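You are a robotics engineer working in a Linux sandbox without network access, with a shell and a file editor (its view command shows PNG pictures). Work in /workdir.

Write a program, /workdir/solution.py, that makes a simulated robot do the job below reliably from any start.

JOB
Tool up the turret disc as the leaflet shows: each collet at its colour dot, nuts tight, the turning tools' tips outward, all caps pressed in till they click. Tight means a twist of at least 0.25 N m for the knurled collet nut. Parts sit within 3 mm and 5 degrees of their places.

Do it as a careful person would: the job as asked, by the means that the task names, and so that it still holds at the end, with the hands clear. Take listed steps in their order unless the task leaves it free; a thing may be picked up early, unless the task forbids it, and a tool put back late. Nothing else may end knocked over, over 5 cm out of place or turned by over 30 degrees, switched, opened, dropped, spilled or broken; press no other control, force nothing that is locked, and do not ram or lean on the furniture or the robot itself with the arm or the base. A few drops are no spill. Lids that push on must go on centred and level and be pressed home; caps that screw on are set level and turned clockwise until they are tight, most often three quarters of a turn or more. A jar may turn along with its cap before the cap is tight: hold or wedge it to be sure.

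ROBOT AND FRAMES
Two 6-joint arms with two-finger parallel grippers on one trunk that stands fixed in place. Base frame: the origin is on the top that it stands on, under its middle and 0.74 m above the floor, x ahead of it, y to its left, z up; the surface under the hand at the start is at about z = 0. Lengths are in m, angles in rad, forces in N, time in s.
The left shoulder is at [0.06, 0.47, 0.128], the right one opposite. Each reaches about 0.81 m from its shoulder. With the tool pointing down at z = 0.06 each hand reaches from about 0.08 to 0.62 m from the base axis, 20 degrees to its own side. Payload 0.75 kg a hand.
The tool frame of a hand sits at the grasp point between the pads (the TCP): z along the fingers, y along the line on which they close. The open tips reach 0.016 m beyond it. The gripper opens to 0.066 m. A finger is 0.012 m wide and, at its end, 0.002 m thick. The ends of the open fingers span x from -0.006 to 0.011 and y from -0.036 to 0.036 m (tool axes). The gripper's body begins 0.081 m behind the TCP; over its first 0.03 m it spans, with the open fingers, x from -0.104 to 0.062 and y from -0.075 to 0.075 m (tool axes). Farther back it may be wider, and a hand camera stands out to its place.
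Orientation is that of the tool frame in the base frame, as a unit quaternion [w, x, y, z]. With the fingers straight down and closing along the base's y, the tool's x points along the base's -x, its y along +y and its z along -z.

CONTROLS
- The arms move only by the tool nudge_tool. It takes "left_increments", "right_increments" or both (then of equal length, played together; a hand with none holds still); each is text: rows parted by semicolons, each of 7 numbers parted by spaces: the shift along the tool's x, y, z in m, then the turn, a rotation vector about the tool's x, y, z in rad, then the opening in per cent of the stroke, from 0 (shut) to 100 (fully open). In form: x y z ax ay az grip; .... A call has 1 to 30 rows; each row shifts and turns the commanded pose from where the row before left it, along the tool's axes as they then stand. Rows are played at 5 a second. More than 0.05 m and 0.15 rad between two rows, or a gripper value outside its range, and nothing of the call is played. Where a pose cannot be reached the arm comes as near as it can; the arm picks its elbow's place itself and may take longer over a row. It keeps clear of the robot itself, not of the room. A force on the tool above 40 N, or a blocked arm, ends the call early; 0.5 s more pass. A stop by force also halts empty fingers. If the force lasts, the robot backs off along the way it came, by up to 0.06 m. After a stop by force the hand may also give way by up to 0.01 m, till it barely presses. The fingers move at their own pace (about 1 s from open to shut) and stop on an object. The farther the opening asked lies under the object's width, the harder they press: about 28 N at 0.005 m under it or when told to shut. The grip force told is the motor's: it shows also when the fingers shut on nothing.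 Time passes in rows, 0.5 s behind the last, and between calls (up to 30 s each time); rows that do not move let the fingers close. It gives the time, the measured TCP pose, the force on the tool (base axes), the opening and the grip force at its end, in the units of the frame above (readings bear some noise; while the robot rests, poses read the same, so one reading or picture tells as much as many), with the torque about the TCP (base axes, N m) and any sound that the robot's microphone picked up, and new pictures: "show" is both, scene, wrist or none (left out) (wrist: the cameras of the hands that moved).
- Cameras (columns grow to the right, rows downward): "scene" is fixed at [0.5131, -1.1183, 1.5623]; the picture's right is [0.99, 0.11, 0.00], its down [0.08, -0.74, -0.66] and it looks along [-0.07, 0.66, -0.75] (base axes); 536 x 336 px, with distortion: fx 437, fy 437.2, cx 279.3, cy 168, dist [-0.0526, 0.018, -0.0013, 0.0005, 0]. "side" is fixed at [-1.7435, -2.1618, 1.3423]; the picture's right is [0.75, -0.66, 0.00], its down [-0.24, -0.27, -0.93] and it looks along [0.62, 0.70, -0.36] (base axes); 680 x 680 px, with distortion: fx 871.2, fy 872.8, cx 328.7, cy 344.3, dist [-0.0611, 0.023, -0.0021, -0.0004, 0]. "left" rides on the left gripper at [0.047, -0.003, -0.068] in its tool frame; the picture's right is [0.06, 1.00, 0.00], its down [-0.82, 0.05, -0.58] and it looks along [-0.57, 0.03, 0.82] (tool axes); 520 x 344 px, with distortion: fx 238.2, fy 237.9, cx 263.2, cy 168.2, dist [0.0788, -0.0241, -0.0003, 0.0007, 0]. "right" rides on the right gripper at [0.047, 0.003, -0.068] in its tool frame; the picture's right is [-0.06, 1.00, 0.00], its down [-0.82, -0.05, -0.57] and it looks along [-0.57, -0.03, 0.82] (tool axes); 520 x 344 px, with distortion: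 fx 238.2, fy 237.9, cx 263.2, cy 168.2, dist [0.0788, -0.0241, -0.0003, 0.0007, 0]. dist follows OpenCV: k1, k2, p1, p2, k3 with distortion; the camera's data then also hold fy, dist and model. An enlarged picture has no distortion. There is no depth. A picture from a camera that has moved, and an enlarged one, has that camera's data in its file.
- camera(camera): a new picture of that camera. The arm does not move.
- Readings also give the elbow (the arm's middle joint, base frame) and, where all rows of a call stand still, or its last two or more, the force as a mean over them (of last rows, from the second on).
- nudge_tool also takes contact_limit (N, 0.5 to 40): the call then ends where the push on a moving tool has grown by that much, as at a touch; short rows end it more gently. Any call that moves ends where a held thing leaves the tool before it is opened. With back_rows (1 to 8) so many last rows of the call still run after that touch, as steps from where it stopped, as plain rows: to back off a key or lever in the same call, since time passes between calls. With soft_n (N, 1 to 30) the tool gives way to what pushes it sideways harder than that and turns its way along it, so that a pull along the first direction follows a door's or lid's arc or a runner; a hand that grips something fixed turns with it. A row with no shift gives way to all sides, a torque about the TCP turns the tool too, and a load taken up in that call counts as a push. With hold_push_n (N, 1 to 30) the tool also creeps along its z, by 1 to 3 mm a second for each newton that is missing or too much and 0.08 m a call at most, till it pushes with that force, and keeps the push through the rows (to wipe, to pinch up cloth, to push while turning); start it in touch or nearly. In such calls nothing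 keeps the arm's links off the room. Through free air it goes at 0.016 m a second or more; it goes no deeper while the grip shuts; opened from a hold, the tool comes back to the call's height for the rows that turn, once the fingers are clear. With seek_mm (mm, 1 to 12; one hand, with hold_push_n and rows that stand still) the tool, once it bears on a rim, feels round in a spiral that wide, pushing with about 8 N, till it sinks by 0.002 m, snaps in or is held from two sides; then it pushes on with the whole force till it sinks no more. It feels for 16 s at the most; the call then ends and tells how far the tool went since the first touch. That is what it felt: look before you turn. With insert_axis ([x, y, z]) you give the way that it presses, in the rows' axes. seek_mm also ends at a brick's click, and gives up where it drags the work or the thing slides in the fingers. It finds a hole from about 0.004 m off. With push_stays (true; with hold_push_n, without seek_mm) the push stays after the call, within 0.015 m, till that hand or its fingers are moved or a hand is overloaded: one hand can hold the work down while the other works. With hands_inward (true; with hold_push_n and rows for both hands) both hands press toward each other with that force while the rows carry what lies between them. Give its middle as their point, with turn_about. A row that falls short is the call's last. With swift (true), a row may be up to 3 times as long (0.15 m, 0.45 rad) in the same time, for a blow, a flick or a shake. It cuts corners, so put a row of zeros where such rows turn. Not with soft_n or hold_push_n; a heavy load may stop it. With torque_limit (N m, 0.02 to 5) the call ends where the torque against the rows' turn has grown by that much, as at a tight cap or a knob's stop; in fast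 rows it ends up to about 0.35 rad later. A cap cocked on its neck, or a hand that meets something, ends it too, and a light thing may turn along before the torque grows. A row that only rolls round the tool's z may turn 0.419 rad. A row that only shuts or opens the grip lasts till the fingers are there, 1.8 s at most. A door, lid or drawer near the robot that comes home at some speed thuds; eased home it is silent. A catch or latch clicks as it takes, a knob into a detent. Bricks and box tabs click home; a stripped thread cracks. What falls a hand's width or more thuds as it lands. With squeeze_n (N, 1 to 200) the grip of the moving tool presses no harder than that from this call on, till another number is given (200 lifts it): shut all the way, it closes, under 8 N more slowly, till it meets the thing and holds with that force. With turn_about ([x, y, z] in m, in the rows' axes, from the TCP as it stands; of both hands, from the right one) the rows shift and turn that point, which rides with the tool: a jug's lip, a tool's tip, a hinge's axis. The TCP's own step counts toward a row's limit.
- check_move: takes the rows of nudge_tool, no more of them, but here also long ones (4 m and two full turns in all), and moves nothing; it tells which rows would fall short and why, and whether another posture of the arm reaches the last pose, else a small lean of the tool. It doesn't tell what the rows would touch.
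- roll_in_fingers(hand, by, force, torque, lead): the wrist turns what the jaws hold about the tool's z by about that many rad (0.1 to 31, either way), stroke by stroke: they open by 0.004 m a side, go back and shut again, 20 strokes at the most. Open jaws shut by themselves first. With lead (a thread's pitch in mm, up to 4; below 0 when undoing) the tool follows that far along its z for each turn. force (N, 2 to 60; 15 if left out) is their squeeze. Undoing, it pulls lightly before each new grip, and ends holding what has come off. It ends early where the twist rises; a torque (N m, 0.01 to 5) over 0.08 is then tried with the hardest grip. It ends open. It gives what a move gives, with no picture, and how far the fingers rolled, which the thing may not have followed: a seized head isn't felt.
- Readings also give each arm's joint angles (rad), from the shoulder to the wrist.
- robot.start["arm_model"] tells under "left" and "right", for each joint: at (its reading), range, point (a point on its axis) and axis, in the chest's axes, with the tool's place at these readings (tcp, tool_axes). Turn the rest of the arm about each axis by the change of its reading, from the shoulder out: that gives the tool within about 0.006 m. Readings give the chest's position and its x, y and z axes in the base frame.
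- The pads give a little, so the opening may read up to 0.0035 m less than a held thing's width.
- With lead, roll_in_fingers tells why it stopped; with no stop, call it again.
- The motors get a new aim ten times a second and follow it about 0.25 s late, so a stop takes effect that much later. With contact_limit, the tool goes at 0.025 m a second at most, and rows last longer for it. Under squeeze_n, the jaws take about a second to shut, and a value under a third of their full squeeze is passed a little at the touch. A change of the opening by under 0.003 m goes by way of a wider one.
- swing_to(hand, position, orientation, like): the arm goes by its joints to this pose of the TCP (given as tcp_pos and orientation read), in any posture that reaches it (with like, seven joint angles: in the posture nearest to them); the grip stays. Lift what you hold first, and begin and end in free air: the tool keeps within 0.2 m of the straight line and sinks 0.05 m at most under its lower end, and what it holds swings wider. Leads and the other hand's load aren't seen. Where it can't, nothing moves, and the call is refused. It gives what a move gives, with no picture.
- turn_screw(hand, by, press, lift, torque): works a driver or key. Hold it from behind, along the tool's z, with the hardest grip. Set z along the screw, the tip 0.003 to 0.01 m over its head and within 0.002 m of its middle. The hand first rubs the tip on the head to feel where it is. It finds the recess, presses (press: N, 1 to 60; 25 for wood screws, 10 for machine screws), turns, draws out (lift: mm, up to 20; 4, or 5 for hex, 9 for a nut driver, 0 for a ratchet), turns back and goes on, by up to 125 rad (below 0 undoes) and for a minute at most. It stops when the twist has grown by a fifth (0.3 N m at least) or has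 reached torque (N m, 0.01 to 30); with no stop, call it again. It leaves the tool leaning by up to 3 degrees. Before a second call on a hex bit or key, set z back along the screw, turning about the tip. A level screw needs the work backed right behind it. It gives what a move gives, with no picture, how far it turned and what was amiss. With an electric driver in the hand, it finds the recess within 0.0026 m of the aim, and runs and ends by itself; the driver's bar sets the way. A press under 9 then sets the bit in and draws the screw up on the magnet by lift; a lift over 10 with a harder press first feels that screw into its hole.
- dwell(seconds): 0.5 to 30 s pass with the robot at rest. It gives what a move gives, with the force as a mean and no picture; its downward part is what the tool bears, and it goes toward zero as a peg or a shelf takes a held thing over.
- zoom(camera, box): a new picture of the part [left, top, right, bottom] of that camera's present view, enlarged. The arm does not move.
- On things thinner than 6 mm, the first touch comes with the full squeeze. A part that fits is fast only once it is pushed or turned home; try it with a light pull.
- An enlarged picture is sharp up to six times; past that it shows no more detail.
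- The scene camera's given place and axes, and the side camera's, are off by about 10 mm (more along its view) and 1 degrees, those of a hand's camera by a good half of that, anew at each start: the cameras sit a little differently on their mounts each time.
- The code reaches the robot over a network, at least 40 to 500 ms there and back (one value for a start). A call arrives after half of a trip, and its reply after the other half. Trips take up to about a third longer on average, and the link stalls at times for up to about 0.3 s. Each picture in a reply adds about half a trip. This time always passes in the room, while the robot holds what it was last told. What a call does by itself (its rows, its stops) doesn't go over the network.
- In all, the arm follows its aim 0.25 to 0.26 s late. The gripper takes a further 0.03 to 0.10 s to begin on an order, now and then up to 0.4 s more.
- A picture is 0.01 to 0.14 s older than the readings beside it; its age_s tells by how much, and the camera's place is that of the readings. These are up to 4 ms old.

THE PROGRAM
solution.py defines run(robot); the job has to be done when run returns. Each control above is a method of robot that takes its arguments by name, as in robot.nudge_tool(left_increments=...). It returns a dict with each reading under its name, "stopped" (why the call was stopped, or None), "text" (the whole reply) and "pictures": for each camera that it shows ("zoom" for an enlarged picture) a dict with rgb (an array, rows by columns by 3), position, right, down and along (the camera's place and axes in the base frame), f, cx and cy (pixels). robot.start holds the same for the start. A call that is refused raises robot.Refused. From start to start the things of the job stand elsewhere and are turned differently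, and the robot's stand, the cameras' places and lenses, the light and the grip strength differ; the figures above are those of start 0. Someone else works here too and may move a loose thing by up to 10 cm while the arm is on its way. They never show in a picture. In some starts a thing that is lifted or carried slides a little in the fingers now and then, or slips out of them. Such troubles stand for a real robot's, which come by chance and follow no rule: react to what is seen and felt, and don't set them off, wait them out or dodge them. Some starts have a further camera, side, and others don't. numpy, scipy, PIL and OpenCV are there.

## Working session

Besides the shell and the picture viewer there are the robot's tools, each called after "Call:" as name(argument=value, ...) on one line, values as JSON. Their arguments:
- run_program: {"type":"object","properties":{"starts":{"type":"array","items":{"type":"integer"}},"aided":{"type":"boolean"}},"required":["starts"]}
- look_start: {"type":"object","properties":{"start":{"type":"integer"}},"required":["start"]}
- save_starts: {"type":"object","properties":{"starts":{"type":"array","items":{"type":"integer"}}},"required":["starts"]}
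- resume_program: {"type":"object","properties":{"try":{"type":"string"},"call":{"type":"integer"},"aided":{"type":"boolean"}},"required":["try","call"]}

Start 0 reads:
t: 0.0
left_tcp_pos: [0.3041, 0.1796, 0.2379]
left_orientation: [-0.005, 0.002, 1.0, 0.007]
left_wrist_force: [0.6, -0.1, 0.0]
left_wrist_torque: [0.0, 0.01, -0.02]
left_finger_gap: 0.066
left_finger_force: 0.1
left_joint angles: [0.873, 0.079, 0.0, 1.44, 0.0, 1.639, 0.867]
left_elbow: [0.1131, 0.4058, 0.422]
right_tcp_pos: [0.3307, -0.1218, 0.2373]
right_orientation: [-0.005, -0.003, 1.0, -0.005]
right_wrist_force: [-1.5, 0.9, 0.3]
right_wrist_torque: [0.01, -0.03, 0.02]
right_finger_gap: 0.066
right_finger_force: 0.0
right_joint angles: [0.909, 0.305, 0.0, 1.129, 0.002, 1.723, 0.904]
right_elbow: [0.1501, -0.354, 0.3961]
chest position: [-0.0002, 0.0001, 0.128]
chest axes: [[1.0, 0.0, 0.0], [0.0, 1.0, 0.0], [0.0, 0.0, 1.0]]
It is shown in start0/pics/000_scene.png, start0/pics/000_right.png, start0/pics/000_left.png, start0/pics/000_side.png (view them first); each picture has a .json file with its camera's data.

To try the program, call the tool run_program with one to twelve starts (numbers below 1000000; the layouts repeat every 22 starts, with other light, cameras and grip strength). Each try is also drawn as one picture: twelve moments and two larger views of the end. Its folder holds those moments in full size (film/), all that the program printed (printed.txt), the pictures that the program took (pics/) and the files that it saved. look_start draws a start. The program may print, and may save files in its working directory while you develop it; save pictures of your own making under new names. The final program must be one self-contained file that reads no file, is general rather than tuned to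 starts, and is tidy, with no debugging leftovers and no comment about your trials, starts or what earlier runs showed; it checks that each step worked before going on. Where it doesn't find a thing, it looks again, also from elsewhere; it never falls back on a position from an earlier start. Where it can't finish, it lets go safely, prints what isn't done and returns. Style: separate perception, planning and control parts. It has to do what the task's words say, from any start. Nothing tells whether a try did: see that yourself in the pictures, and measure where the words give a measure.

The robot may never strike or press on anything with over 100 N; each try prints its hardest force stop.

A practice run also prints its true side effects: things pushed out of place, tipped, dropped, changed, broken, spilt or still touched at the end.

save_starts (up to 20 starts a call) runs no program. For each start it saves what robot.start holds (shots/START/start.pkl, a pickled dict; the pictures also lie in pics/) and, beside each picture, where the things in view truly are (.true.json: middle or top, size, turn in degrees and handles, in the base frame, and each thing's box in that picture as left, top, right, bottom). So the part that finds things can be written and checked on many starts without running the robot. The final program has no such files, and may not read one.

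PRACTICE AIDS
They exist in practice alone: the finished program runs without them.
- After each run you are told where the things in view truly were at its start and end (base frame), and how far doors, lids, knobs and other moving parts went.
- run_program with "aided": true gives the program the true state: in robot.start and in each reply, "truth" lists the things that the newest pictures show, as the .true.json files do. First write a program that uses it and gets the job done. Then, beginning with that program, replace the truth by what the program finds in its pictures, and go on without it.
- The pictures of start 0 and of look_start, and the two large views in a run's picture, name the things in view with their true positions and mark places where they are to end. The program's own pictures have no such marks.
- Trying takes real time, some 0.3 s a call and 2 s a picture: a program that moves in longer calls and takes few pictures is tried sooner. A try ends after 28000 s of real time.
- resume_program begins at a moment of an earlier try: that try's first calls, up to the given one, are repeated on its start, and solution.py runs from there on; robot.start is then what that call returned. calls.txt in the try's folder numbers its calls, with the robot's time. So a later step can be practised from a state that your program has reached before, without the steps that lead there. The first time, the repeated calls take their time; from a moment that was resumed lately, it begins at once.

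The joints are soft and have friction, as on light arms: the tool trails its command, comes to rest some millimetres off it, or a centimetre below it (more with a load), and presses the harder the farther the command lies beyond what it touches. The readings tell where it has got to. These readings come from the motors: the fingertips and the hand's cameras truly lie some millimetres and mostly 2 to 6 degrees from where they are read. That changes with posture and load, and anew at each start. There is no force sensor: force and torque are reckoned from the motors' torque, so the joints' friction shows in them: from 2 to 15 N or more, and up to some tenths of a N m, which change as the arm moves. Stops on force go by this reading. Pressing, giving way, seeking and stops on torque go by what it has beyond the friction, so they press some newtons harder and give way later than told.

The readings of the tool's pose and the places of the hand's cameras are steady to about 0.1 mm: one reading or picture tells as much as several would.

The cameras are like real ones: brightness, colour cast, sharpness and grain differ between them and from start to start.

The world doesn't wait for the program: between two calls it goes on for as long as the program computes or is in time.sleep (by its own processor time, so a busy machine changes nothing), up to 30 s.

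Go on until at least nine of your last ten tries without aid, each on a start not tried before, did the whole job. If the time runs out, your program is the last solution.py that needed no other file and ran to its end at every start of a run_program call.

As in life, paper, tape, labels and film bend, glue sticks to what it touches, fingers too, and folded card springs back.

```bash
cd /workdir; ls -laR . | head -50; for f in start0/pics/*.json; do echo $f; cat $f; echo; done; nproc; free -g; python3 -c "import cv2, scipy, numpy; print(cv2.__version__, scipy.__version__, numpy.__version__)"
```

```text
.:
total 16
drwxr-xr-x  4 agent agent 4096 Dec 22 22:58 .
drwxr-xr-x 22 root  root  4096 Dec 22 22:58 ..
drwxr-xr-x  2 agent agent 4096 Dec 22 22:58 pics
drwxr-xr-x  3 agent agent 4096 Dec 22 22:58 start0

./pics:
total 8
drwxr-xr-x 2 agent agent 4096 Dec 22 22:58 .
drwxr-xr-x 4 agent agent 4096 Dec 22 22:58 ..

./start0:
total 12
drwxr-xr-x 3 agent agent 4096 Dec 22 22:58 .
drwxr-xr-x 4 agent agent 4096 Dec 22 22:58 ..
drwxr-xr-x 2 agent agent 4096 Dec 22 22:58 pics

./start0/pics:
total 1412
drwxr-xr-x 2 agent agent   4096 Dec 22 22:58 .
drwxr-xr-x 3 agent agent   4096 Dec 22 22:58 ..
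-rw-r--r-- 1 agent agent    273 Jan  1  1970 000_left.json
-rw-r--r-- 1 agent agent 224098 Jan  1  1970 000_left.png
-rw-r--r-- 1 agent agent    280 Jan  1  1970 000_right.json
-rw-r--r-- 1 agent agent 274052 Jan  1  1970 000_right.png
-rw-r--r-- 1 agent agent    275 Jan  1  1970 000_scene.json
-rw-r--r-- 1 agent agent 258453 Jan  1  1970 000_scene.png
-rw-r--r-- 1 agent agent    277 Jan  1  1970 000_side.json
-rw-r--r-- 1 agent agent 659095 Jan  1  1970 000_side.png
start0/pics/000_left.json
{"position": [0.257, 0.176, 0.3061], "right": [-0.056, 0.9983, 0.0131], "down": [0.8225, 0.0387, 0.5675], "along": [0.566, 0.0425, -0.8233], "f": 238.2, "cx": 263.2, "cy": 168.2, "fy": 237.9, "dist": [0.0788, -0.0241, -0.0003, 0.0007, 0], "model": "radial", "age_s": 0.015}
start0/pics/000_right.json
{"position": [0.2843, -0.1189, 0.3064], "right": [0.0543, 0.9984, -0.0126], "down": [0.8231, -0.0376, 0.5668], "along": [0.5653, -0.0412, -0.8238], "f": 238.2, "cx": 263.2, "cy": 168.2, "fy": 237.9, "dist": [0.0788, -0.0241, -0.0003, 0.0007, 0], "model": "radial", "age_s": 0.017}
start0/pics/000_scene.json
{"position": [0.5131, -1.1183, 1.5623], "right": [0.9942, 0.1072, 0.0], "down": [0.0803, -0.7449, -0.6623], "along": [-0.071, 0.6585, -0.7492], "f": 437.0, "cx": 279.3, "cy": 168.0, "fy": 437.2, "dist": [-0.0526, 0.018, -0.0013, 0.0005, 0], "model": "radial", "age_s": 0.026}
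start0/pics/000_side.json
{"position": [-1.7435, -2.1618, 1.3423], "right": [0.748, -0.6637, 0.0], "down": [-0.2389, -0.2692, -0.933], "along": [0.6192, 0.6979, -0.3599], "f": 871.2, "cx": 328.7, "cy": 344.3, "fy": 872.8, "dist": [-0.0611, 0.023, -0.0021, -0.0004, 0], "model": "radial", "age_s": 0.019}
2
               total        used        free      shared  buff/cache   available
Mem:               3           0           3           0           0           3
Swap:              0           0           0
4.12.0 1.16.1 2.3.5
```

View /workdir/start0/pics/000_scene.png

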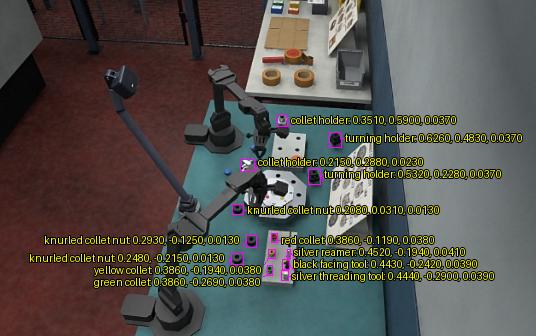

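View /workdir/start0/pics/000_right.png

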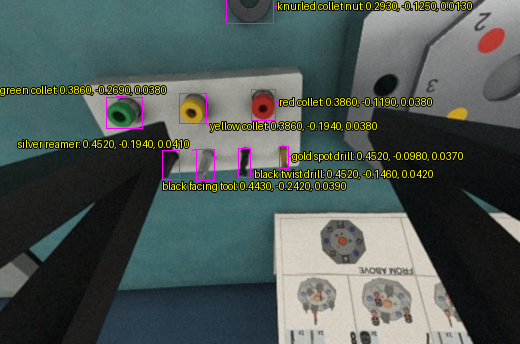

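View /workdir/start0/pics/000_left.png

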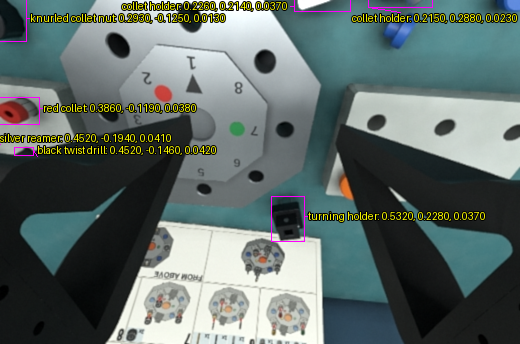

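View /workdir/start0/pics/000_side.png

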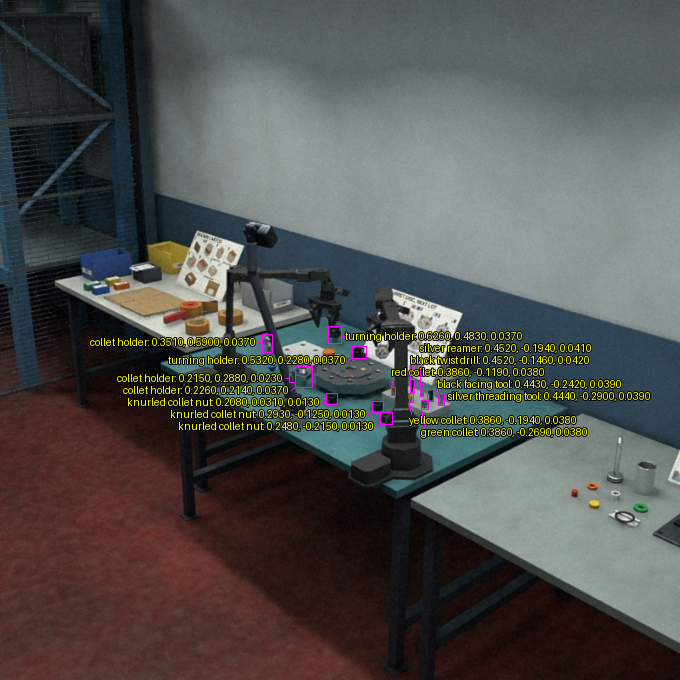

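Call:
save_starts(starts=[0,1,2,3,4,5,6,7,8,9,10,11,12,13,14,15,16,17,18,19])

```text
shots/0: start.pkl, pics/000_scene.true.json, pics/000_right.true.json, pics/000_left.true.json, pics/000_side.true.json
shots/1: start.pkl, pics/000_scene.true.json, pics/000_right.true.json, pics/000_left.true.json, pics/000_side.true.json
shots/2: start.pkl, pics/000_scene.true.json, pics/000_right.true.json, pics/000_left.true.json, pics/000_side.true.json
shots/3: start.pkl, pics/000_scene.true.json, pics/000_right.true.json, pics/000_left.true.json, pics/000_side.true.json
shots/4: start.pkl, pics/000_scene.true.json, pics/000_right.true.json, pics/000_left.true.json, pics/000_side.true.json
shots/5: start.pkl, pics/000_scene.true.json, pics/000_right.true.json, pics/000_left.true.json, pics/000_side.true.json
shots/6: start.pkl, pics/000_scene.true.json, pics/000_right.true.json, pics/000_left.true.json, pics/000_side.true.json
shots/7: start.pkl, pics/000_scene.true.json, pics/000_right.true.json, pics/000_left.true.json, pics/000_side.true.json
shots/8: start.pkl, pics/000_scene.true.json, pics/000_right.true.json, pics/000_left.true.json, pics/000_side.true.json
shots/9: start.pkl, pics/000_scene.true.json, pics/000_right.true.json, pics/000_left.true.json, pics/000_side.true.json
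shots/10: start.pkl, pics/000_scene.true.json, pics/000_right.true.json, pics/000_left.true.json, pics/000_side.true.json
shots/11: start.pkl, pics/000_scene.true.json, pics/000_right.true.json, pics/000_left.true.json, pics/000_side.true.json
shots/12: start.pkl, pics/000_scene.true.json, pics/000_right.true.json, pics/000_left.true.json, pics/000_side.true.json
shots/13: start.pkl, pics/000_scene.true.json, pics/000_right.true.json, pics/000_left.true.json, pics/000_side.true.json
shots/14: start.pkl, pics/000_scene.true.json, pics/000_right.true.json, pics/000_left.true.json, pics/000_side.true.json
shots/15: start.pkl, pics/000_scene.true.json, pics/000_right.true.json, pics/000_left.true.json, pics/000_side.true.json
shots/16: start.pkl, pics/000_scene.true.json, pics/000_right.true.json, pics/000_left.true.json, pics/000_side.true.json
shots/17: start.pkl, pics/000_scene.true.json, pics/000_right.true.json, pics/000_left.true.json, pics/000_side.true.json
shots/18: start.pkl, pics/000_scene.true.json, pics/000_right.true.json, pics/000_left.true.json, pics/000_side.true.json
shots/19: start.pkl, pics/000_scene.true.json, pics/000_right.true.json, pics/000_left.true.json, pics/000_side.true.json
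```

```bash
cd /workdir; ls shots/0 shots/0/pics; cat shots/0/pics/000_scene.true.json; echo; python3 -c "
import pickle
d=pickle.load(open('shots/0/start.pkl','rb'))
for k,v in d.items():
    if k=='pictures':
        for c,p in v.items(): print(c,{a:(b.shape if hasattr(b,'shape') else b) for a,b in p.items()})
    else: print(k,repr(v))
"
```

```text
shots/0:
pics
start.pkl

shots/0/pics:
000_left.json
000_left.png
000_left.true.json
000_right.json
000_right.png
000_right.true.json
000_scene.json
000_scene.png
000_scene.true.json
000_side.json
000_side.png
000_side.true.json
{"time_s": 0.0, "things": [{"name": "collet holder", "centre": [0.351, 0.59, 0.037], "size": [0.046, 0.046, 0.074], "yaw": -6.0, "tilt": 0, "foot_top_z": [0.0, 0.074], "box": [277, 115, 287, 126]}, {"name": "red collet", "centre": [0.386, -0.119, 0.038], "size": [0.025, 0.025, 0.035], "yaw": -90.0, "tilt": 0, "foot_top_z": [0.02, 0.055], "box": [271, 233, 277, 242]}, {"name": "gold spot drill", "centre": [0.452, -0.098, 0.037], "size": [0.008, 0.008, 0.066], "yaw": -90.0, "tilt": 0, "foot_top_z": [0.004, 0.07]}, {"name": "collet holder", "centre": [0.215, 0.288, 0.023], "size": [0.046, 0.046, 0.074], "yaw": 144.0, "tilt": 90, "foot_top_z": [0.0, 0.046], "box": [240, 159, 254, 171]}, {"name": "yellow collet", "centre": [0.386, -0.194, 0.038], "size": [0.025, 0.025, 0.035], "yaw": -90.0, "tilt": 0, "foot_top_z": [0.02, 0.055], "box": [268, 249, 275, 258]}, {"name": "black twist drill", "centre": [0.452, -0.146, 0.042], "size": [0.01, 0.01, 0.076], "yaw": -90.0, "tilt": 0, "foot_top_z": [0.004, 0.08]}, {"name": "collet holder", "centre": [0.226, 0.214, 0.037], "size": [0.046, 0.046, 0.074], "yaw": -161.0, "tilt": 0, "foot_top_z": [0.0, 0.074]}, {"name": "green collet", "centre": [0.386, -0.269, 0.038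], "size": [0.025, 0.025, 0.035], "yaw": -90.0, "tilt": 0, "foot_top_z": [0.02, 0.055], "box": [267, 265, 272, 275]}, {"name": "silver reamer", "centre": [0.452, -0.194, 0.041], "size": [0.012, 0.012, 0.074], "yaw": -90.0, "tilt": 0, "foot_top_z": [0.004, 0.078], "box": [287, 249, 290, 258]}, {"name": "turning holder", "centre": [0.626, 0.483, 0.037], "size": [0.046, 0.046, 0.074], "yaw": 120.0, "tilt": 0, "foot_top_z": [0.0, 0.074], "box": [329, 132, 341, 147]}, {"name": "black facing tool", "centre": [0.443, -0.242, 0.039], "size": [0.012, 0.029, 0.07], "yaw": -90.0, "tilt": 0, "foot_top_z": [0.004, 0.074], "box": [282, 259, 289, 269]}, {"name": "turning holder", "centre": [0.532, 0.228, 0.037], "size": [0.046, 0.046, 0.074], "yaw": -162.0, "tilt": 0, "foot_top_z": [0.0, 0.074], "box": [308, 169, 320, 184]}, {"name": "silver threading tool", "centre": [0.444, -0.29, 0.039], "size": [0.012, 0.028, 0.07], "yaw": -90.0, "tilt": 0, "foot_top_z": [0.004, 0.074], "box": [281, 270, 288, 280]}, {"name": "knurled collet nut", "centre": [0.208, 0.031, 0.013], "size": [0.042, 0.042, 0.026], "yaw": -90.0, "tilt": 0, "foot_top_z": [0.0, 0.026], "box": [232, 204, 243, 214]}, {"name": "knurled collet nut", "centre": [0.293, -0.125, 0.013], "size": [0.042, 0.042, 0.026], "yaw": 59.0, "tilt": 0, "foot_top_z": [0.0, 0.026], "box": [246, 235, 256, 247]}, {"name": "knurled collet nut", "centre": [0.248, -0.215, 0.013], "size": [0.042, 0.042, 0.026], "yaw": 95.0, "tilt": 0, "foot_top_z": [0.0, 0.026], "box": [231, 253, 243, 264]}]}
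stopped None
text 't: 0.0\nleft_tcp_pos: [0.3041, 0.1796, 0.2379]\nleft_orientation: [-0.005, 0.002, 1.0, 0.007]\nleft_wrist_force: [0.6, -0.1, 0.0]\nleft_wrist_torque: [0.0, 0.01, -0.02]\nleft_finger_gap: 0.066\nleft_finger_force: 0.1\nleft_joint angles: [0.873, 0.079, 0.0, 1.44, 0.0, 1.639, 0.867]\nleft_elbow: [0.1131, 0.4058, 0.422]\nright_tcp_pos: [0.3307, -0.1218, 0.2373]\nright_orientation: [-0.005, -0.003, 1.0, -0.005]\nright_wrist_force: [-1.5, 0.9, 0.3]\nright_wrist_torque: [0.01, -0.03, 0.02]\nright_finger_gap: 0.066\nright_finger_force: 0.0\nright_joint angles: [0.909, 0.305, 0.0, 1.129, 0.002, 1.723, 0.904]\nright_elbow: [0.1501, -0.354, 0.3961]\nchest position: [-0.0002, 0.0001, 0.128]\nchest axes: [[1.0, 0.0, 0.0], [0.0, 1.0, 0.0], [0.0, 0.0, 1.0]]'
t 0.0
left_tcp_pos [0.3041, 0.1796, 0.2379]
left_orientation [-0.005, 0.002, 1.0, 0.007]
left_wrist_force [0.6, -0.1, 0.0]
left_wrist_torque [0.0, 0.01, -0.02]
left_finger_gap 0.066
left_finger_force 0.1
left_joint angles [0.873, 0.079, 0.0, 1.44, 0.0, 1.639, 0.867]
left_elbow [0.1131, 0.4058, 0.422]
right_tcp_pos [0.3307, -0.1218, 0.2373]
right_orientation [-0.005, -0.003, 1.0, -0.005]
right_wrist_force [-1.5, 0.9, 0.3]
right_wrist_torque [0.01, -0.03, 0.02]
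right_finger_gap 0.066
right_finger_force 0.0
right_joint angles [0.909, 0.305, 0.0, 1.129, 0.002, 1.723, 0.904]
right_elbow [0.1501, -0.354, 0.3961]
chest position [-0.0002, 0.0001, 0.128]
chest axes [[1.0, 0.0, 0.0], [0.0, 1.0, 0.0], [0.0, 0.0, 1.0]]
scene {'position': (3,), 'right': (3,), 'down': (3,), 'along': (3,), 'f': 437.0, 'cx': 279.3, 'cy': 168.0, 'fy': 437.2, 'dist': (5,), 'model': 'radial', 'age_s': 0.026, 'rgb': (336, 536, 3)}
right {'position': (3,), 'right': (3,), 'down': (3,), 'along': (3,), 'f': 238.2, 'cx': 263.2, 'cy': 168.2, 'fy': 237.9, 'dist': (5,), 'model': 'radial', 'age_s': 0.017, 'rgb': (344, 520, 3)}
left {'position': (3,), 'right': (3,), 'down': (3,), 'along': (3,), 'f': 238.2, 'cx': 263.2, 'cy': 168.2, 'fy': 237.9, 'dist': (5,), 'model': 'radial', 'age_s': 0.015, 'rgb': (344, 520, 3)}
side {'position': (3,), 'right': (3,), 'down': (3,), 'along': (3,), 'f': 871.2, 'cx': 328.7, 'cy': 344.3, 'fy': 872.8, 'dist': (5,), 'model': 'radial', 'age_s': 0.019, 'rgb': (680, 680, 3)}
arm_model {'left': {'at': [0.87214, 0.07924, 0.0, 1.44025, -0.00035, 1.63904, 0.8676], 'range': [[-3.05433, 3.05433], [-1.81514, 1.22173], [0.0, 0.0], [0.03491, 3.10669], [-3.05433, 3.05433], [-1.8326, 2.19911], [-3.05433, 3.05433]], 'point': [[0.06, 0.47, -0.048], [0.06, 0.47, 0.0], [0.06, 0.47, 0.0], [0.1135, 0.4063, 0.2944], [0.2419, 0.2534, 0.3046], [0.3062, 0.1769, 0.3097], [0.3051, 0.1783, 0.205]], 'axis': [[0.0, 0.0, -1.0], [0.7657, 0.6432, 0.0], [0.0, 0.0, 0.0], [0.7657, 0.6432, 0.0], [-0.6424, 0.7647, -0.0512], [0.7657, 0.6432, 0.0004], [0.0106, -0.0133, 0.9999]], 'slides': [False, False, False, False, False, False, False], 'tcp': [0.3041, 0.1796, 0.11], 'tool_axes': [[-0.9999, 0.0036, 0.0099], [0.0038, 0.9999, 0.0132], [-0.0098, 0.0133, -0.9999]]}, 'right': {'at': [0.90914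, 0.30491, 0.0, 1.12958, 0.00227, 1.72281, 0.90338], 'range': [[-3.05433, 3.05433], [-1.81514, 1.22173], [0.0, 0.0], [0.03491, 3.10669], [-3.05433, 3.05433], [-1.8326, 2.19911], [-3.05433, 3.05433]], 'point': [[0.06, -0.47, -0.048], [0.06, -0.47, 0.0], [0.06, -0.47, 0.0], [0.1502, -0.3541, 0.2683], [0.272, -0.1978, 0.2955], [0.3329, -0.1196, 0.3091], [0.3317, -0.1208, 0.2044]], 'axis': [[0.0, 0.0, 1.0], [-0.7889, 0.6145, 0.0], [0.0, 0.0, 0.0], [-0.7889, 0.6145, 0.0], [0.6088, 0.7816, 0.1359], [-0.7891, 0.6142, 0.0022], [-0.0114, -0.011, -0.9999]], 'slides': [False, False, False, False, False, False, False], 'tcp': [0.3307, -0.1219, 0.1094], 'tool_axes': [[-0.9999, -0.0051, 0.0106], [-0.0052, 0.9999, -0.011], [-0.0106, -0.011, -0.9999]]}}
```

```bash
cd /workdir; mkdir -p tmp; cat > tmp/mont.py <<'E'
import pickle, numpy as np, cv2, json
ims=[]
for s in range(20):
    d=pickle.load(open(f'shots/{s}/start.pkl','rb'))
    p=d['pictures']['scene']
    print(s, list(d['pictures']), np.round(p['position'],2), np.round(p['along'],2), p['f'], p['rgb'].shape, d['pictures']['left']['rgb'].shape, d['pictures']['left']['f'], d['left_tcp_pos'], d['right_tcp_pos'], d['arm_model']['left']['point'][1])
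    im=p['rgb'][:,:,::-1].copy()
    im=cv2.resize(im,(536,336))
    cv2.putText(im,str(s),(5,25),0,0.8,(0,255,255),2)
    ims.append(im)
for k in range(2):
    rows=[np.hstack(ims[k*9+i*3:k*9+i*3+3]) for i in range(3)]
    cv2.imwrite(f'tmp/m{k}.png',np.vstack(rows))
E
python3 tmp/mont.py
```

```text
0 ['scene', 'right', 'left', 'side'] [ 0.51 -1.12  1.56] [-0.07  0.66 -0.75] 437.0 (336, 536, 3) (344, 520, 3) 238.2 [0.3041, 0.1796, 0.2379] [0.3307, -0.1218, 0.2373] [0.06, 0.47, 0.0]
1 ['scene', 'right', 'left', 'side'] [ 0.55 -1.38  0.84] [-0.19  0.88 -0.44] 437.0 (336, 536, 3) (344, 520, 3) 238.2 [0.3293, 0.1247, 0.238] [0.3353, -0.1098, 0.2375] [0.06, 0.47, 0.0]
2 ['scene', 'right', 'left', 'side'] [ 0.55 -0.94  1.58] [-0.09  0.56 -0.82] 437.0 (336, 536, 3) (344, 520, 3) 238.2 [0.3143, 0.1615, 0.2381] [0.337, -0.1037, 0.2371] [0.06, 0.47, 0.0]
3 ['scene', 'right', 'left', 'side'] [ 0.7  -1.27  0.98] [-0.25  0.82 -0.52] 437.0 (336, 536, 3) (344, 520, 3) 238.2 [0.3041, 0.1797, 0.2384] [0.3406, -0.0923, 0.2368] [0.06, 0.47, 0.0]
4 ['scene', 'right', 'left', 'side'] [ 0.55 -1.9   1.  ] [-0.11  0.91 -0.39] 437.0 (336, 536, 3) (344, 520, 3) 238.2 [0.3512, 0.2259, 0.2384] [0.341, -0.0883, 0.2373] [0.06, 0.47, 0.0]
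5 ['scene', 'right', 'left', 'side'] [ 0.57 -1.02  1.57] [-0.13  0.55 -0.83] 437.0 (336, 536, 3) (344, 520, 3) 238.2 [0.3501, 0.0408, 0.2366] [0.3353, -0.249, 0.2714] [0.06, 0.47, 0.0]
6 ['scene', 'right', 'left', 'side'] [ 0.41 -1.48  1.37] [-0.04  0.75 -0.66] 437.0 (336, 536, 3) (344, 520, 3) 238.2 [0.348, 0.0576, 0.2367] [0.3957, -0.4695, 0.2293] [0.06, 0.47, 0.0]
7 ['scene', 'right', 'left', 'side'] [0.71 1.32 1.01] [-0.25 -0.77 -0.58] 437.0 (336, 536, 3) (344, 520, 3) 238.2 [0.3548, 0.221, 0.2388] [0.3449, -0.0727, 0.237] [0.06, 0.47, 0.0001]
8 ['scene', 'right', 'left', 'side'] [0.33 1.78 1.08] [ 0.03 -0.86 -0.51] 437.0 (336, 536, 3) (344, 520, 3) 238.2 [0.3213, 0.1454, 0.2383] [0.2713, -0.0991, 0.2856] [0.06, 0.47, 0.0]
9 ['scene', 'right', 'left', 'side'] [0.67 1.17 1.36] [-0.23 -0.59 -0.77] 437.0 (336, 536, 3) (344, 520, 3) 238.2 [0.3416, 0.2405, 0.2385] [0.3486, -0.0546, 0.2368] [0.06, 0.47, 0.0]
10 ['scene', 'right', 'left', 'side'] [0.64 1.56 0.88] [-0.23 -0.84 -0.49] 437.0 (336, 536, 3) (344, 520, 3) 238.2 [0.3636, 0.3584, 0.2793] [0.2873, -0.0349, 0.2707] [0.06, 0.47, 0.0]
11 ['scene', 'right', 'left', 'side'] [ 0.44 -1.52  1.02] [-0.07  0.86 -0.51] 437.0 (336, 536, 3) (344, 520, 3) 238.2 [0.346, 0.0684, 0.2368] [0.3156, -0.157, 0.2384] [0.06, 0.47, 0.0]
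12 ['scene', 'right', 'left', 'side'] [0.46 1.75 0.97] [-0.06 -0.88 -0.48] 437.0 (336, 536, 3) (344, 520, 3) 238.2 [0.312, 0.1658, 0.2387] [0.3236, -0.1399, 0.2383] [0.06, 0.47, 0.0]
13 ['scene', 'right', 'left', 'side'] [0.57 1.25 1.26] [-0.21 -0.68 -0.7 ] 437.0 (336, 536, 3) (344, 520, 3) 238.2 [0.3332, 0.1146, 0.2376] [0.3953, -0.4709, 0.2288] [0.06, 0.47, 0.0]
14 ['scene', 'right', 'left', 'side'] [0.64 1.52 0.83] [-0.23 -0.85 -0.47] 437.0 (336, 536, 3) (344, 520, 3) 238.2 [0.2958, 0.1945, 0.2832] [0.2735, -0.0905, 0.2377] [0.06, 0.47, 0.0]
15 ['scene', 'right', 'left', 'side'] [0.7  1.08 1.3 ] [-0.26 -0.61 -0.75] 437.0 (336, 536, 3) (344, 520, 3) 238.2 [0.287, 0.0255, 0.2368] [0.311, -0.28, 0.3428] [0.06, 0.47, 0.0]
16 ['scene', 'right', 'left', 'side'] [0.28 1.59 1.3 ] [-0.01 -0.8  -0.6 ] 437.0 (336, 536, 3) (344, 520, 3) 238.2 [0.2819, 0.0628, 0.2719] [0.348, -0.2294, 0.2392] [0.06, 0.47, 0.0]
17 ['scene', 'right', 'left', 'side'] [ 0.65 -1.08  1.22] [-0.18  0.74 -0.65] 437.0 (336, 536, 3) (344, 520, 3) 238.2 [0.2917, 0.1994, 0.2659] [0.3395, -0.0942, 0.2374] [0.06, 0.47, 0.0001]
18 ['scene', 'right', 'left', 'side'] [0.47 1.86 1.49] [-0.11 -0.79 -0.61] 437.0 (336, 536, 3) (344, 520, 3) 238.2 [0.3332, 0.1152, 0.262] [0.3143, -0.1611, 0.2382] [0.06, 0.47, 0.0]
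19 ['scene', 'right', 'left', 'side'] [-0.09  0.03  0.64] [ 0.47  0.19 -0.86] 301.5 (336, 536, 3) (344, 520, 3) 238.2 [0.2724, 0.0957, 0.2779] [0.3149, -0.1596, 0.2383] [0.06, 0.47, 0.0]
```

View /workdir/tmp/m0.png

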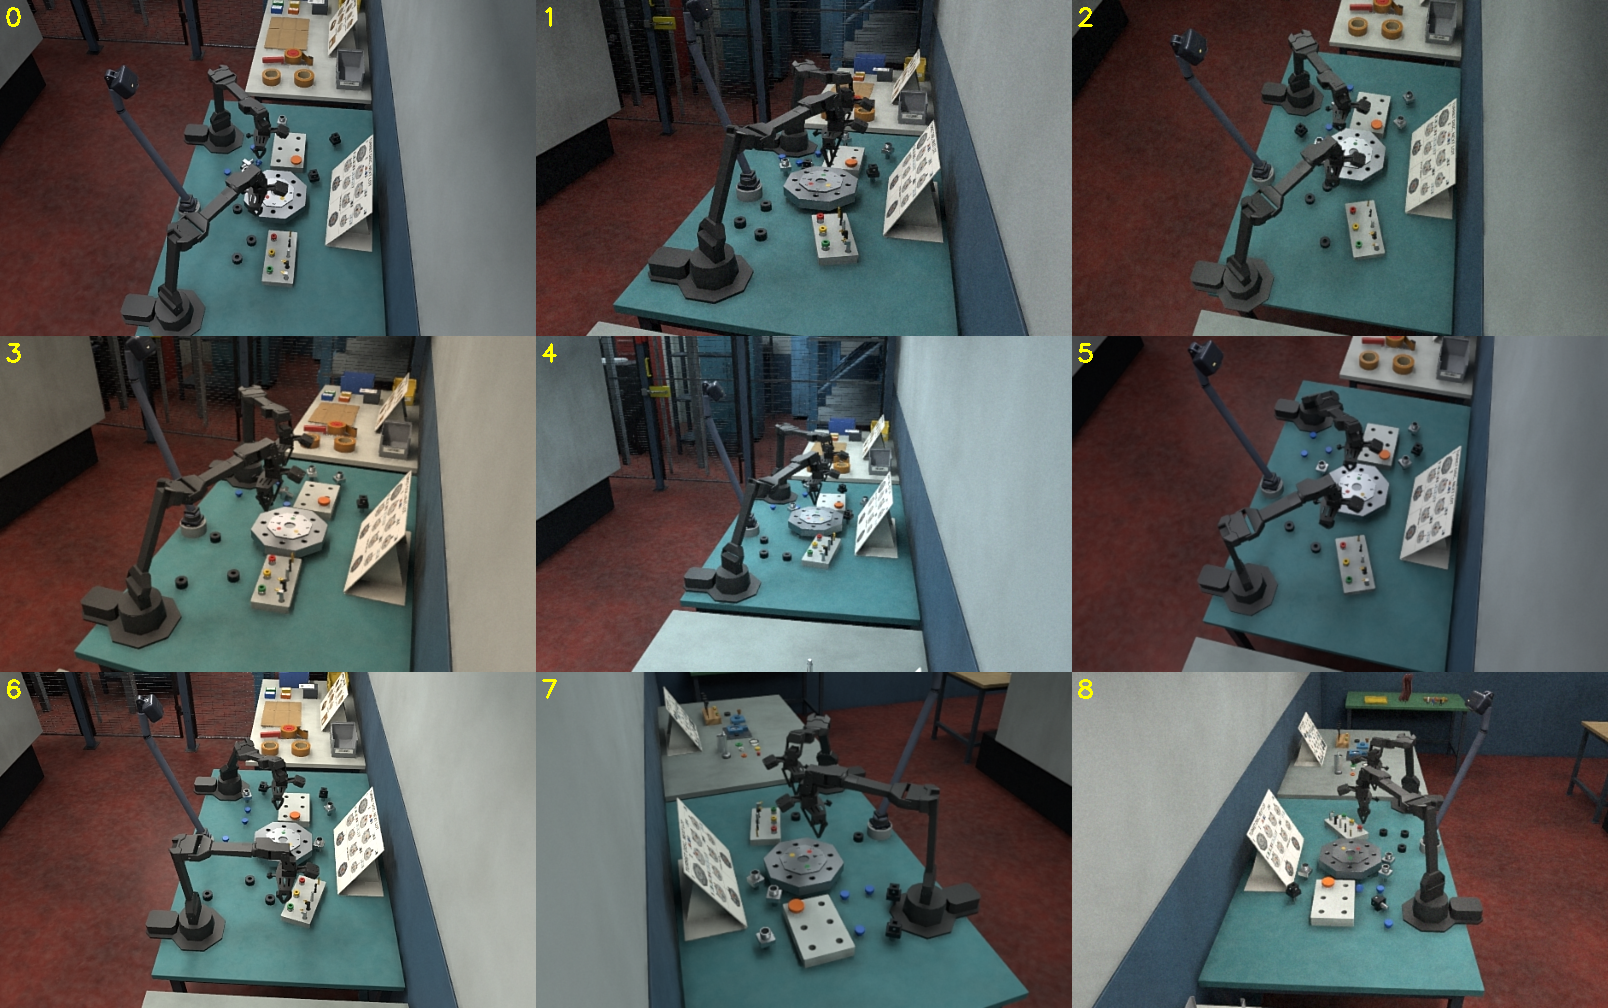

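```bash
cd /workdir; cat > solution.py <<'E'
import numpy as np, cv2
from scipy.spatial.transform import Rotation as Rot
def save(n,p):
    cv2.imwrite(n+'.png',p['rgb'][:,:,::-1])
    print(n,p['rgb'].shape,{k:v for k,v in p.items() if k!='rgb'})
def run(robot):
    print(robot.start.get('truth'))
    print([m for m in dir(robot) if not m.startswith('_')])
    r=robot.zoom(camera='side',box=[375,280,485,390]); save('z_side',r['pictures']['zoom']); print(r['text'])
    r=robot.zoom(camera='scene',box=[215,105,350,290]); save('z_scene',r['pictures']['zoom'])
    # pitch the left hand to look at the leaflet
    rows=';'.join(['0 0 -0.01 0 -0.12 0 100']*6)
    r=robot.nudge_tool(right_increments=rows,show='wrist'); print(r['text']); save('r1',r['pictures']['right'])
    r=robot.zoom(camera='right',box=[0,0,520,344]); save('z_r0',r['pictures']['zoom'])
    r=robot.zoom(camera='right',box=[260,50,520,300]); save('z_r1',r['pictures']['zoom'])
    r=robot.zoom(camera='left',box=[60,0,330,210]); save('z_l1',r['pictures']['zoom'])
    r=robot.zoom(camera='left',box=[300,0,520,100]); save('z_l2',r['pictures']['zoom'])
E
```

```text
(no output)
```

Call:
run_program(starts=[0], aided=true)

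```text
start 0: the program ran to its end; ended at 4 s after 7 calls; force stops 0; side effects: none; picture: runs/002_start0/film.png
truly, at the start (base frame, m): collet holder middle [0.351, 0.59, 0.037], turned -6.0 degrees; red collet middle [0.386, -0.119, 0.038], turned -90.0 degrees; gold spot drill middle [0.452, -0.098, 0.037], turned -90.0 degrees; collet holder middle [0.215, 0.288, 0.023], turned 144.0 degrees; yellow collet middle [0.386, -0.194, 0.038], turned -90.0 degrees; black twist drill middle [0.452, -0.146, 0.042], turned -90.0 degrees; collet holder middle [0.226, 0.214, 0.037], turned -161.0 degrees; green collet middle [0.386, -0.269, 0.038], turned -90.0 degrees; silver reamer middle [0.452, -0.194, 0.041], turned -90.0 degrees; turning holder middle [0.626, 0.483, 0.037], turned 120.0 degrees; black facing tool middle [0.443, -0.242, 0.039], turned -90.0 degrees; turning holder middle [0.532, 0.228, 0.037], turned -162.0 degrees; silver threading tool middle [0.444, -0.29, 0.039], turned -90.0 degrees; knurled collet nut middle [0.208, 0.031, 0.013], turned -90.0 degrees; knurled collet nut middle [0.293, -0.125, 0.013], turned 59.0 degrees; knurled collet nut middle [0.248, -0.215, 0.013], turned 95.0 degrees
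truly, at the end (base frame, m): collet holder middle [0.351, 0.59, 0.037], turned -6.0 degrees; red collet middle [0.386, -0.119, 0.038], turned -90.0 degrees; collet holder middle [0.215, 0.288, 0.023], turned 144.0 degrees; yellow collet middle [0.386, -0.194, 0.038], turned -90.0 degrees; black twist drill middle [0.452, -0.146, 0.042], turned -90.0 degrees; collet holder middle [0.226, 0.214, 0.037], turned -161.0 degrees; green collet middle [0.386, -0.269, 0.038], turned -90.0 degrees; silver reamer middle [0.452, -0.194, 0.041], turned -90.0 degrees; turning holder middle [0.626, 0.483, 0.037], turned 120.0 degrees; black facing tool middle [0.443, -0.242, 0.039], turned -90.0 degrees; turning holder middle [0.532, 0.228, 0.037], turned -162.0 degrees; silver threading tool middle [0.444, -0.29, 0.039], turned -90.0 degrees; knurled collet nut middle [0.208, 0.031, 0.013], turned -90.0 degrees; knurled collet nut middle [0.293, -0.125, 0.013], turned 59.0 degrees; knurled collet nut middle [0.248, -0.215, 0.013], turned 95.0 degrees; blue blanking cap middle [0.126, 0.239, 0.012], turned 167.0 degrees
'cx': -285.3, 'cy': 396.8, 'age_s': 0.032}
6.16 times; it has an f, cx and cy of its own
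z_scene (332, 536, 3) {'position': array([ 0.5131, -1.1183,  1.5623]), 'right': array([0.9942, 0.1072, 0.    ]), 'down': array([ 0.0803, -0.7449, -0.6623]), 'along': array([-0.071 ,  0.6585, -0.7492]), 'f': 780.6, 'cx': 262.2, 'cy': 112.5, 'age_s': 0.021}
t: 2.5
left_tcp_pos: [0.3041, 0.1797, 0.2378]
left_orientation: [-0.005, 0.002, 1.0, 0.007]
left_wrist_force: [2.9, -2.0, 2.9]
left_wrist_torque: [0.13, 0.06, 0.02]
left_finger_gap: 0.066
left_finger_force: 0.1
left_joint angles: [0.873, 0.079, 0.0, 1.442, 0.0, 1.639, 0.867]
left_elbow: [0.1131, 0.4058, 0.422]
right_tcp_pos: [0.3132, -0.1174, 0.2895]
right_orientation: [0.344, -0.006, 0.939, -0.008]
right_wrist_force: [3.5, 10.5, 4.2]
right_wrist_torque: [-0.18, 0.12, -0.12]
right_finger_gap: 0.066
right_finger_force: 0.1
right_joint angles: [1.234, 0.058, 0.0, 1.452, -0.668, 1.415, 1.253]
right_elbow: [0.085, -0.3979, 0.424]
right joints allow a turn about the tool's z of: [1.745, -4.189]
chest position: [-0.0002, 0.0001, 0.128]
chest axes: [[1.0, 0.0, 0.0], [0.0, 1.0, 0.0], [0.0, 0.0, 1.0]]
r1 (344, 520, 3) {'position': array([ 0.233 , -0.1151,  0.3119]), 'right': array([0.0406, 0.999 , 0.0173]), 'down': array([ 0.2534, -0.0271,  0.967 ]), 'along': array([ 0.9666, -0.0349, -0.2543]), 'f': 238.2, 'cx': 263.2, 'cy': 168.2, 'fy': 237.9, 'dist': array([ 0.0788, -0.0241, -0.0003,  0.0007,  0.    ]), 'model': 'radial', 'age_s': 0.039}
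z_r0 (347, 520, 3) {'position': array([ 0.2336, -0.1154,  0.3115]), 'right': array([0.0417, 0.999 , 0.0145]), 'down': array([ 0.2484, -0.0244,  0.9683]), 'along': array([ 0.9677, -0.0367, -0.2492]), 'f': 247.6, 'cx': 263.4, 'cy': 169.5, 'age_s': 0.048}
z_r1 (347, 520, 3) {'position': array([ 0.2336, -0.1156,  0.3113]), 'right': array([0.0418, 0.999 , 0.0141]), 'down': array([ 0.2485, -0.024 ,  0.9683]), 'along': array([ 0.9677, -0.0369, -0.2493]), 'f': 336.2, 'cx': 155.9, 'cy': 164.0, 'age_s': 0.024}
z_l1 (347, 520, 3) {'position': array([0.2569, 0.176 , 0.3059]), 'right': array([-0.0562,  0.9983,  0.0132]), 'down': array([0.8227, 0.0388, 0.5672]), 'along': array([ 0.5657,  0.0427, -0.8235]), 'f': 404.5, 'cx': 369.4, 'cy': 276.0, 'age_s': 0.044}
z_l2 (347, 520, 3) {'position': array([0.2569, 0.176 , 0.3059]), 'right': array([-0.0562,  0.9983,  0.0132]), 'down': array([0.8227, 0.0388, 0.5672]), 'along': array([ 0.5657,  0.0427, -0.8235]), 'f': 599.0, 'cx': -89.3, 'cy': 432.3, 'age_s': 0.039}
```

```bash
cd /workdir; ls -R runs | head -60; cat runs/002_start0/printed.txt | cut -c1-1500 | head -8; cat runs/002_start0/calls.txt
```

```text
runs:
002_start0

runs/002_start0:
calls.txt
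film
film.png
pics
printed.txt
r1.png
solution.py
z_l1.png
z_l2.png
z_r0.png
z_r1.png
z_scene.png
z_side.png

runs/002_start0/film:
00_0s.png
01_0s.png
02_0s.png
03_0s.png
04_0s.png
05_0s.png
06_4s.png
07_4s.png
08_4s.png
09_4s.png
10_4s.png
11_4s.png

runs/002_start0/pics:
000_left.json
000_left.png
000_right.json
000_right.png
000_scene.json
000_scene.png
000_side.json
000_side.png
001_zoom.json
001_zoom.png
002_zoom.json
002_zoom.png
003_right.json
003_right.png
004_zoom.json
004_zoom.png
005_zoom.json
005_zoom.png
006_zoom.json
006_zoom.png
007_zoom.json
007_zoom.png
[{'name': 'collet holder', 'centre': [0.351, 0.59, 0.037], 'size': [0.046, 0.046, 0.074], 'yaw': -6.0, 'tilt': 0, 'foot_top_z': [0.0, 0.074]}, {'name': 'red collet', 'centre': [0.386, -0.119, 0.038], 'size': [0.025, 0.025, 0.035], 'yaw': -90.0, 'tilt': 0, 'foot_top_z': [0.02, 0.055]}, {'name': 'gold spot drill', 'centre': [0.452, -0.098, 0.037], 'size': [0.008, 0.008, 0.066], 'yaw': -90.0, 'tilt': 0, 'foot_top_z': [0.004, 0.07]}, {'name': 'collet holder', 'centre': [0.215, 0.288, 0.023], 'size': [0.046, 0.046, 0.074], 'yaw': 144.0, 'tilt': 90, 'foot_top_z': [0.0, 0.046]}, {'name': 'yellow collet', 'centre': [0.386, -0.194, 0.038], 'size': [0.025, 0.025, 0.035], 'yaw': -90.0, 'tilt': 0, 'foot_top_z': [0.02, 0.055]}, {'name': 'black twist drill', 'centre': [0.452, -0.146, 0.042], 'size': [0.01, 0.01, 0.076], 'yaw': -90.0, 'tilt': 0, 'foot_top_z': [0.004, 0.08]}, {'name': 'collet holder', 'centre': [0.226, 0.214, 0.037], 'size': [0.046, 0.046, 0.074], 'yaw': -161.0, 'tilt': 0, 'foot_top_z': [0.0, 0.074]}, {'name': 'green collet', 'centre': [0.386, -0.269, 0.038], 'size': [0.025, 0.025, 0.035], 'yaw': -90.0, 'tilt': 0, 'foot_top_z': [0.02, 0.055]}, {'name': 'silver reamer', 'centre': [0.452, -0.194, 0.041],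 'size': [0.012, 0.012, 0.074], 'yaw': -90.0, 'tilt': 0, 'foot_top_z': [0.004, 0.078]}, {'name': 'turning holder', 'centre': [0.626, 0.483, 0.037], 'size': [0.046, 0.046, 0.074], 'yaw': 120.0, 'tilt': 0, 'foot_top_z': [0.0, 0.074]}, {'name': 'black facing tool', 'centre': [0.44
['Refused', 'start']
z_side (680, 680, 3) {'position': array([-1.7435, -2.1618,  1.3423]), 'right': array([ 0.748 , -0.6637,  0.    ]), 'down': array([-0.2389, -0.2692, -0.933 ]), 'along': array([ 0.6192,  0.6979, -0.3599]), 'f': 5365.8, 'cx': -285.3, 'cy': 396.8, 'age_s': 0.032}
6.16 times; it has an f, cx and cy of its own
z_scene (332, 536, 3) {'position': array([ 0.5131, -1.1183,  1.5623]), 'right': array([0.9942, 0.1072, 0.    ]), 'down': array([ 0.0803, -0.7449, -0.6623]), 'along': array([-0.071 ,  0.6585, -0.7492]), 'f': 780.6, 'cx': 262.2, 'cy': 112.5, 'age_s': 0.021}
t: 2.5
left_tcp_pos: [0.3041, 0.1797, 0.2378]
left_orientation: [-0.005, 0.002, 1.0, 0.007]
1 0.2 s zoom
2 0.5 s zoom
3 2.5 s nudge_tool
4 2.8 s zoom
5 3.1 s zoom
6 3.4 s zoom
7 3.8 s zoom
```

View /workdir/runs/002_start0/z_side.png

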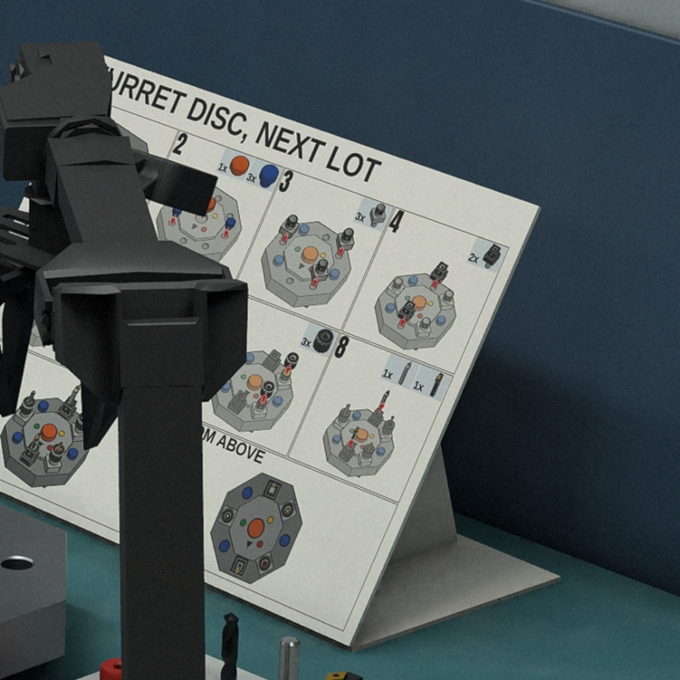

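View /workdir/runs/002_start0/z_r0.png

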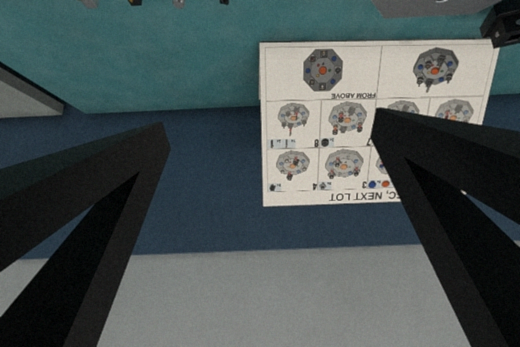

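View /workdir/runs/002_start0/film.png

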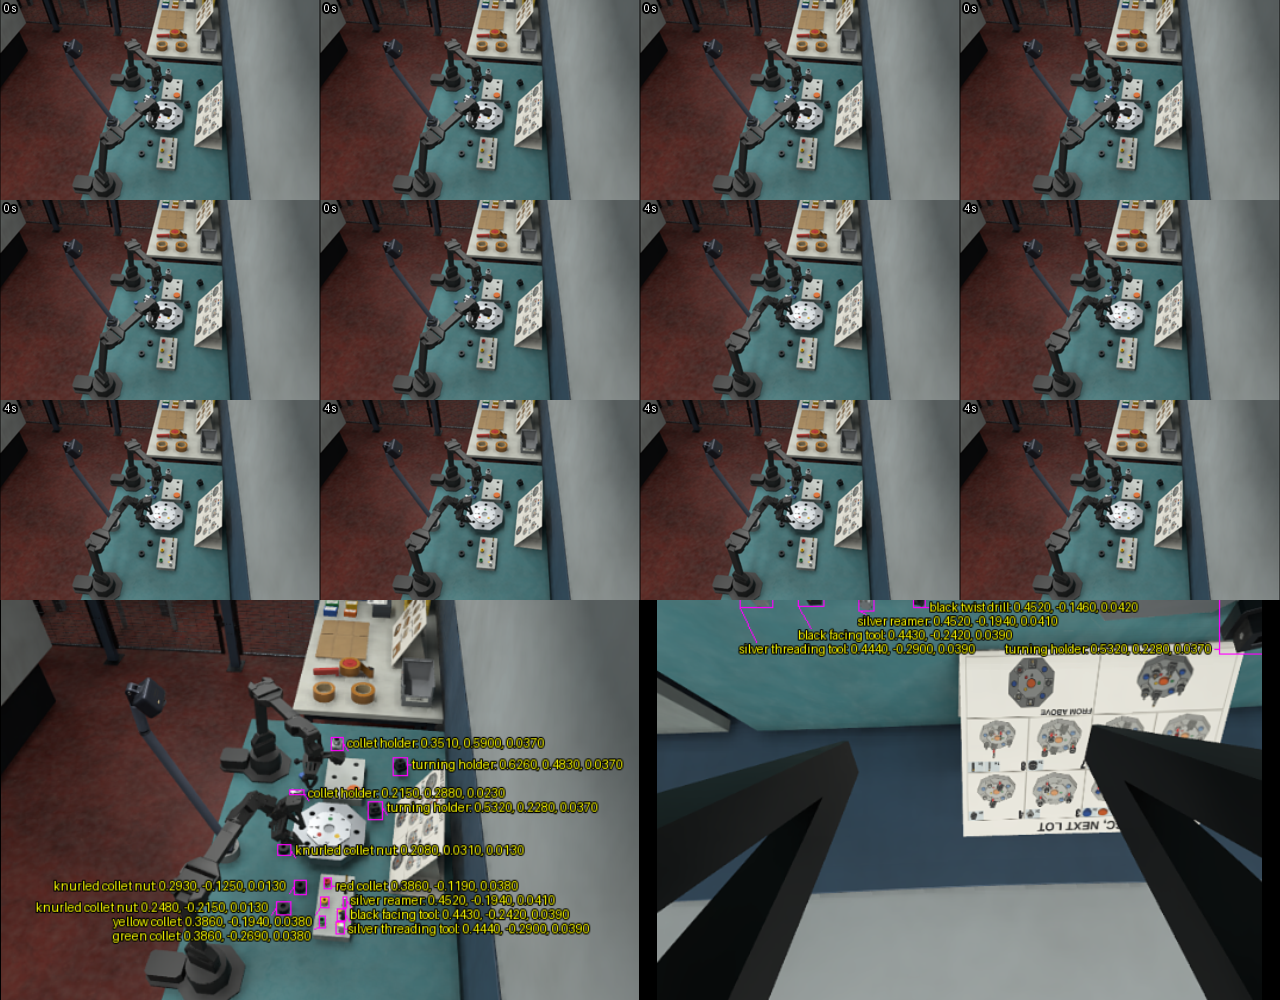

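```bash
cd /workdir; cat > tmp/base.py <<'E'
import numpy as np, cv2, time
from scipy.spatial.transform import Rotation as Rot
def save(n,p):
    cv2.imwrite(n+'.png',p['rgb'][:,:,::-1])
def quat2R(q): return Rot.from_quat([q[1],q[2],q[3],q[0]]).as_matrix()
DOWN=np.array([[-1,0,0],[0,1,0],[0,0,-1.]])
def Rz(a): return Rot.from_rotvec([0,0,a]).as_matrix()
def Ry(a): return Rot.from_rotvec([0,a,0]).as_matrix()
def Rx(a): return Rot.from_rotvec([a,0,0]).as_matrix()
class Arm:
    def __init__(s,robot,side):
        s.robot=robot; s.side=side; s.r=robot.start
        s.p=np.array(s.r[side+'_tcp_pos']); s.R=quat2R(s.r[side+'_orientation']); s.grip=100
    def go(s,p,R,grip=None,step=0.03,astep=0.14,**kw):
        if grip is not None: s.grip=grip
        p=np.array(p,float); rv=Rot.from_matrix(s.R.T@R).as_rotvec()
        n=int(max(1,np.ceil(np.linalg.norm(p-s.p)/step),np.ceil(np.linalg.norm(rv)/astep)))
        rows=[]; Rc=s.R; d=(p-s.p)/n
        for i in range(n):
            rows.append(' '.join('%.5f'%v for v in [*(Rc.T@d),*(rv/n),s.grip]))
            Rc=Rc@Rot.from_rotvec(rv/n).as_matrix()
        for i in range(0,n,30):
            s.r=s.robot.nudge_tool(**{s.side+'_increments':';'.join(rows[i:i+30])},**kw)
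        s.p=p; s.R=R
        return s.r
def proj(cam,X):
    d=np.array(X)-cam['position']
    z=d@cam['along']
    return np.array([cam['f']*(d@cam['right'])/z+cam['cx'],cam['f']*(d@cam['down'])/z+cam['cy']])
E
cat tmp/base.py > solution.py; cat >> solution.py <<'E'
def run(robot):
    L=Arm(robot,'left'); R=Arm(robot,'right')
    L.go([0.25,0.45,0.3],DOWN)
    r=R.go([0.42,0.08,0.30],Ry(-0.8)@DOWN,show='wrist'); print(r['text'])
    save('a',r['pictures']['right'])
    r=R.go([0.45,0.08,0.33],Ry(-0.75)@DOWN,show='wrist'); print(r['text'])
    save('b',r['pictures']['right'])
    R.go([0.25,-0.45,0.2],DOWN)
    r=robot.zoom(camera='side',box=[375,280,485,390]); save('z_side',r['pictures']['zoom'])
E
```

```text
(no output)
```

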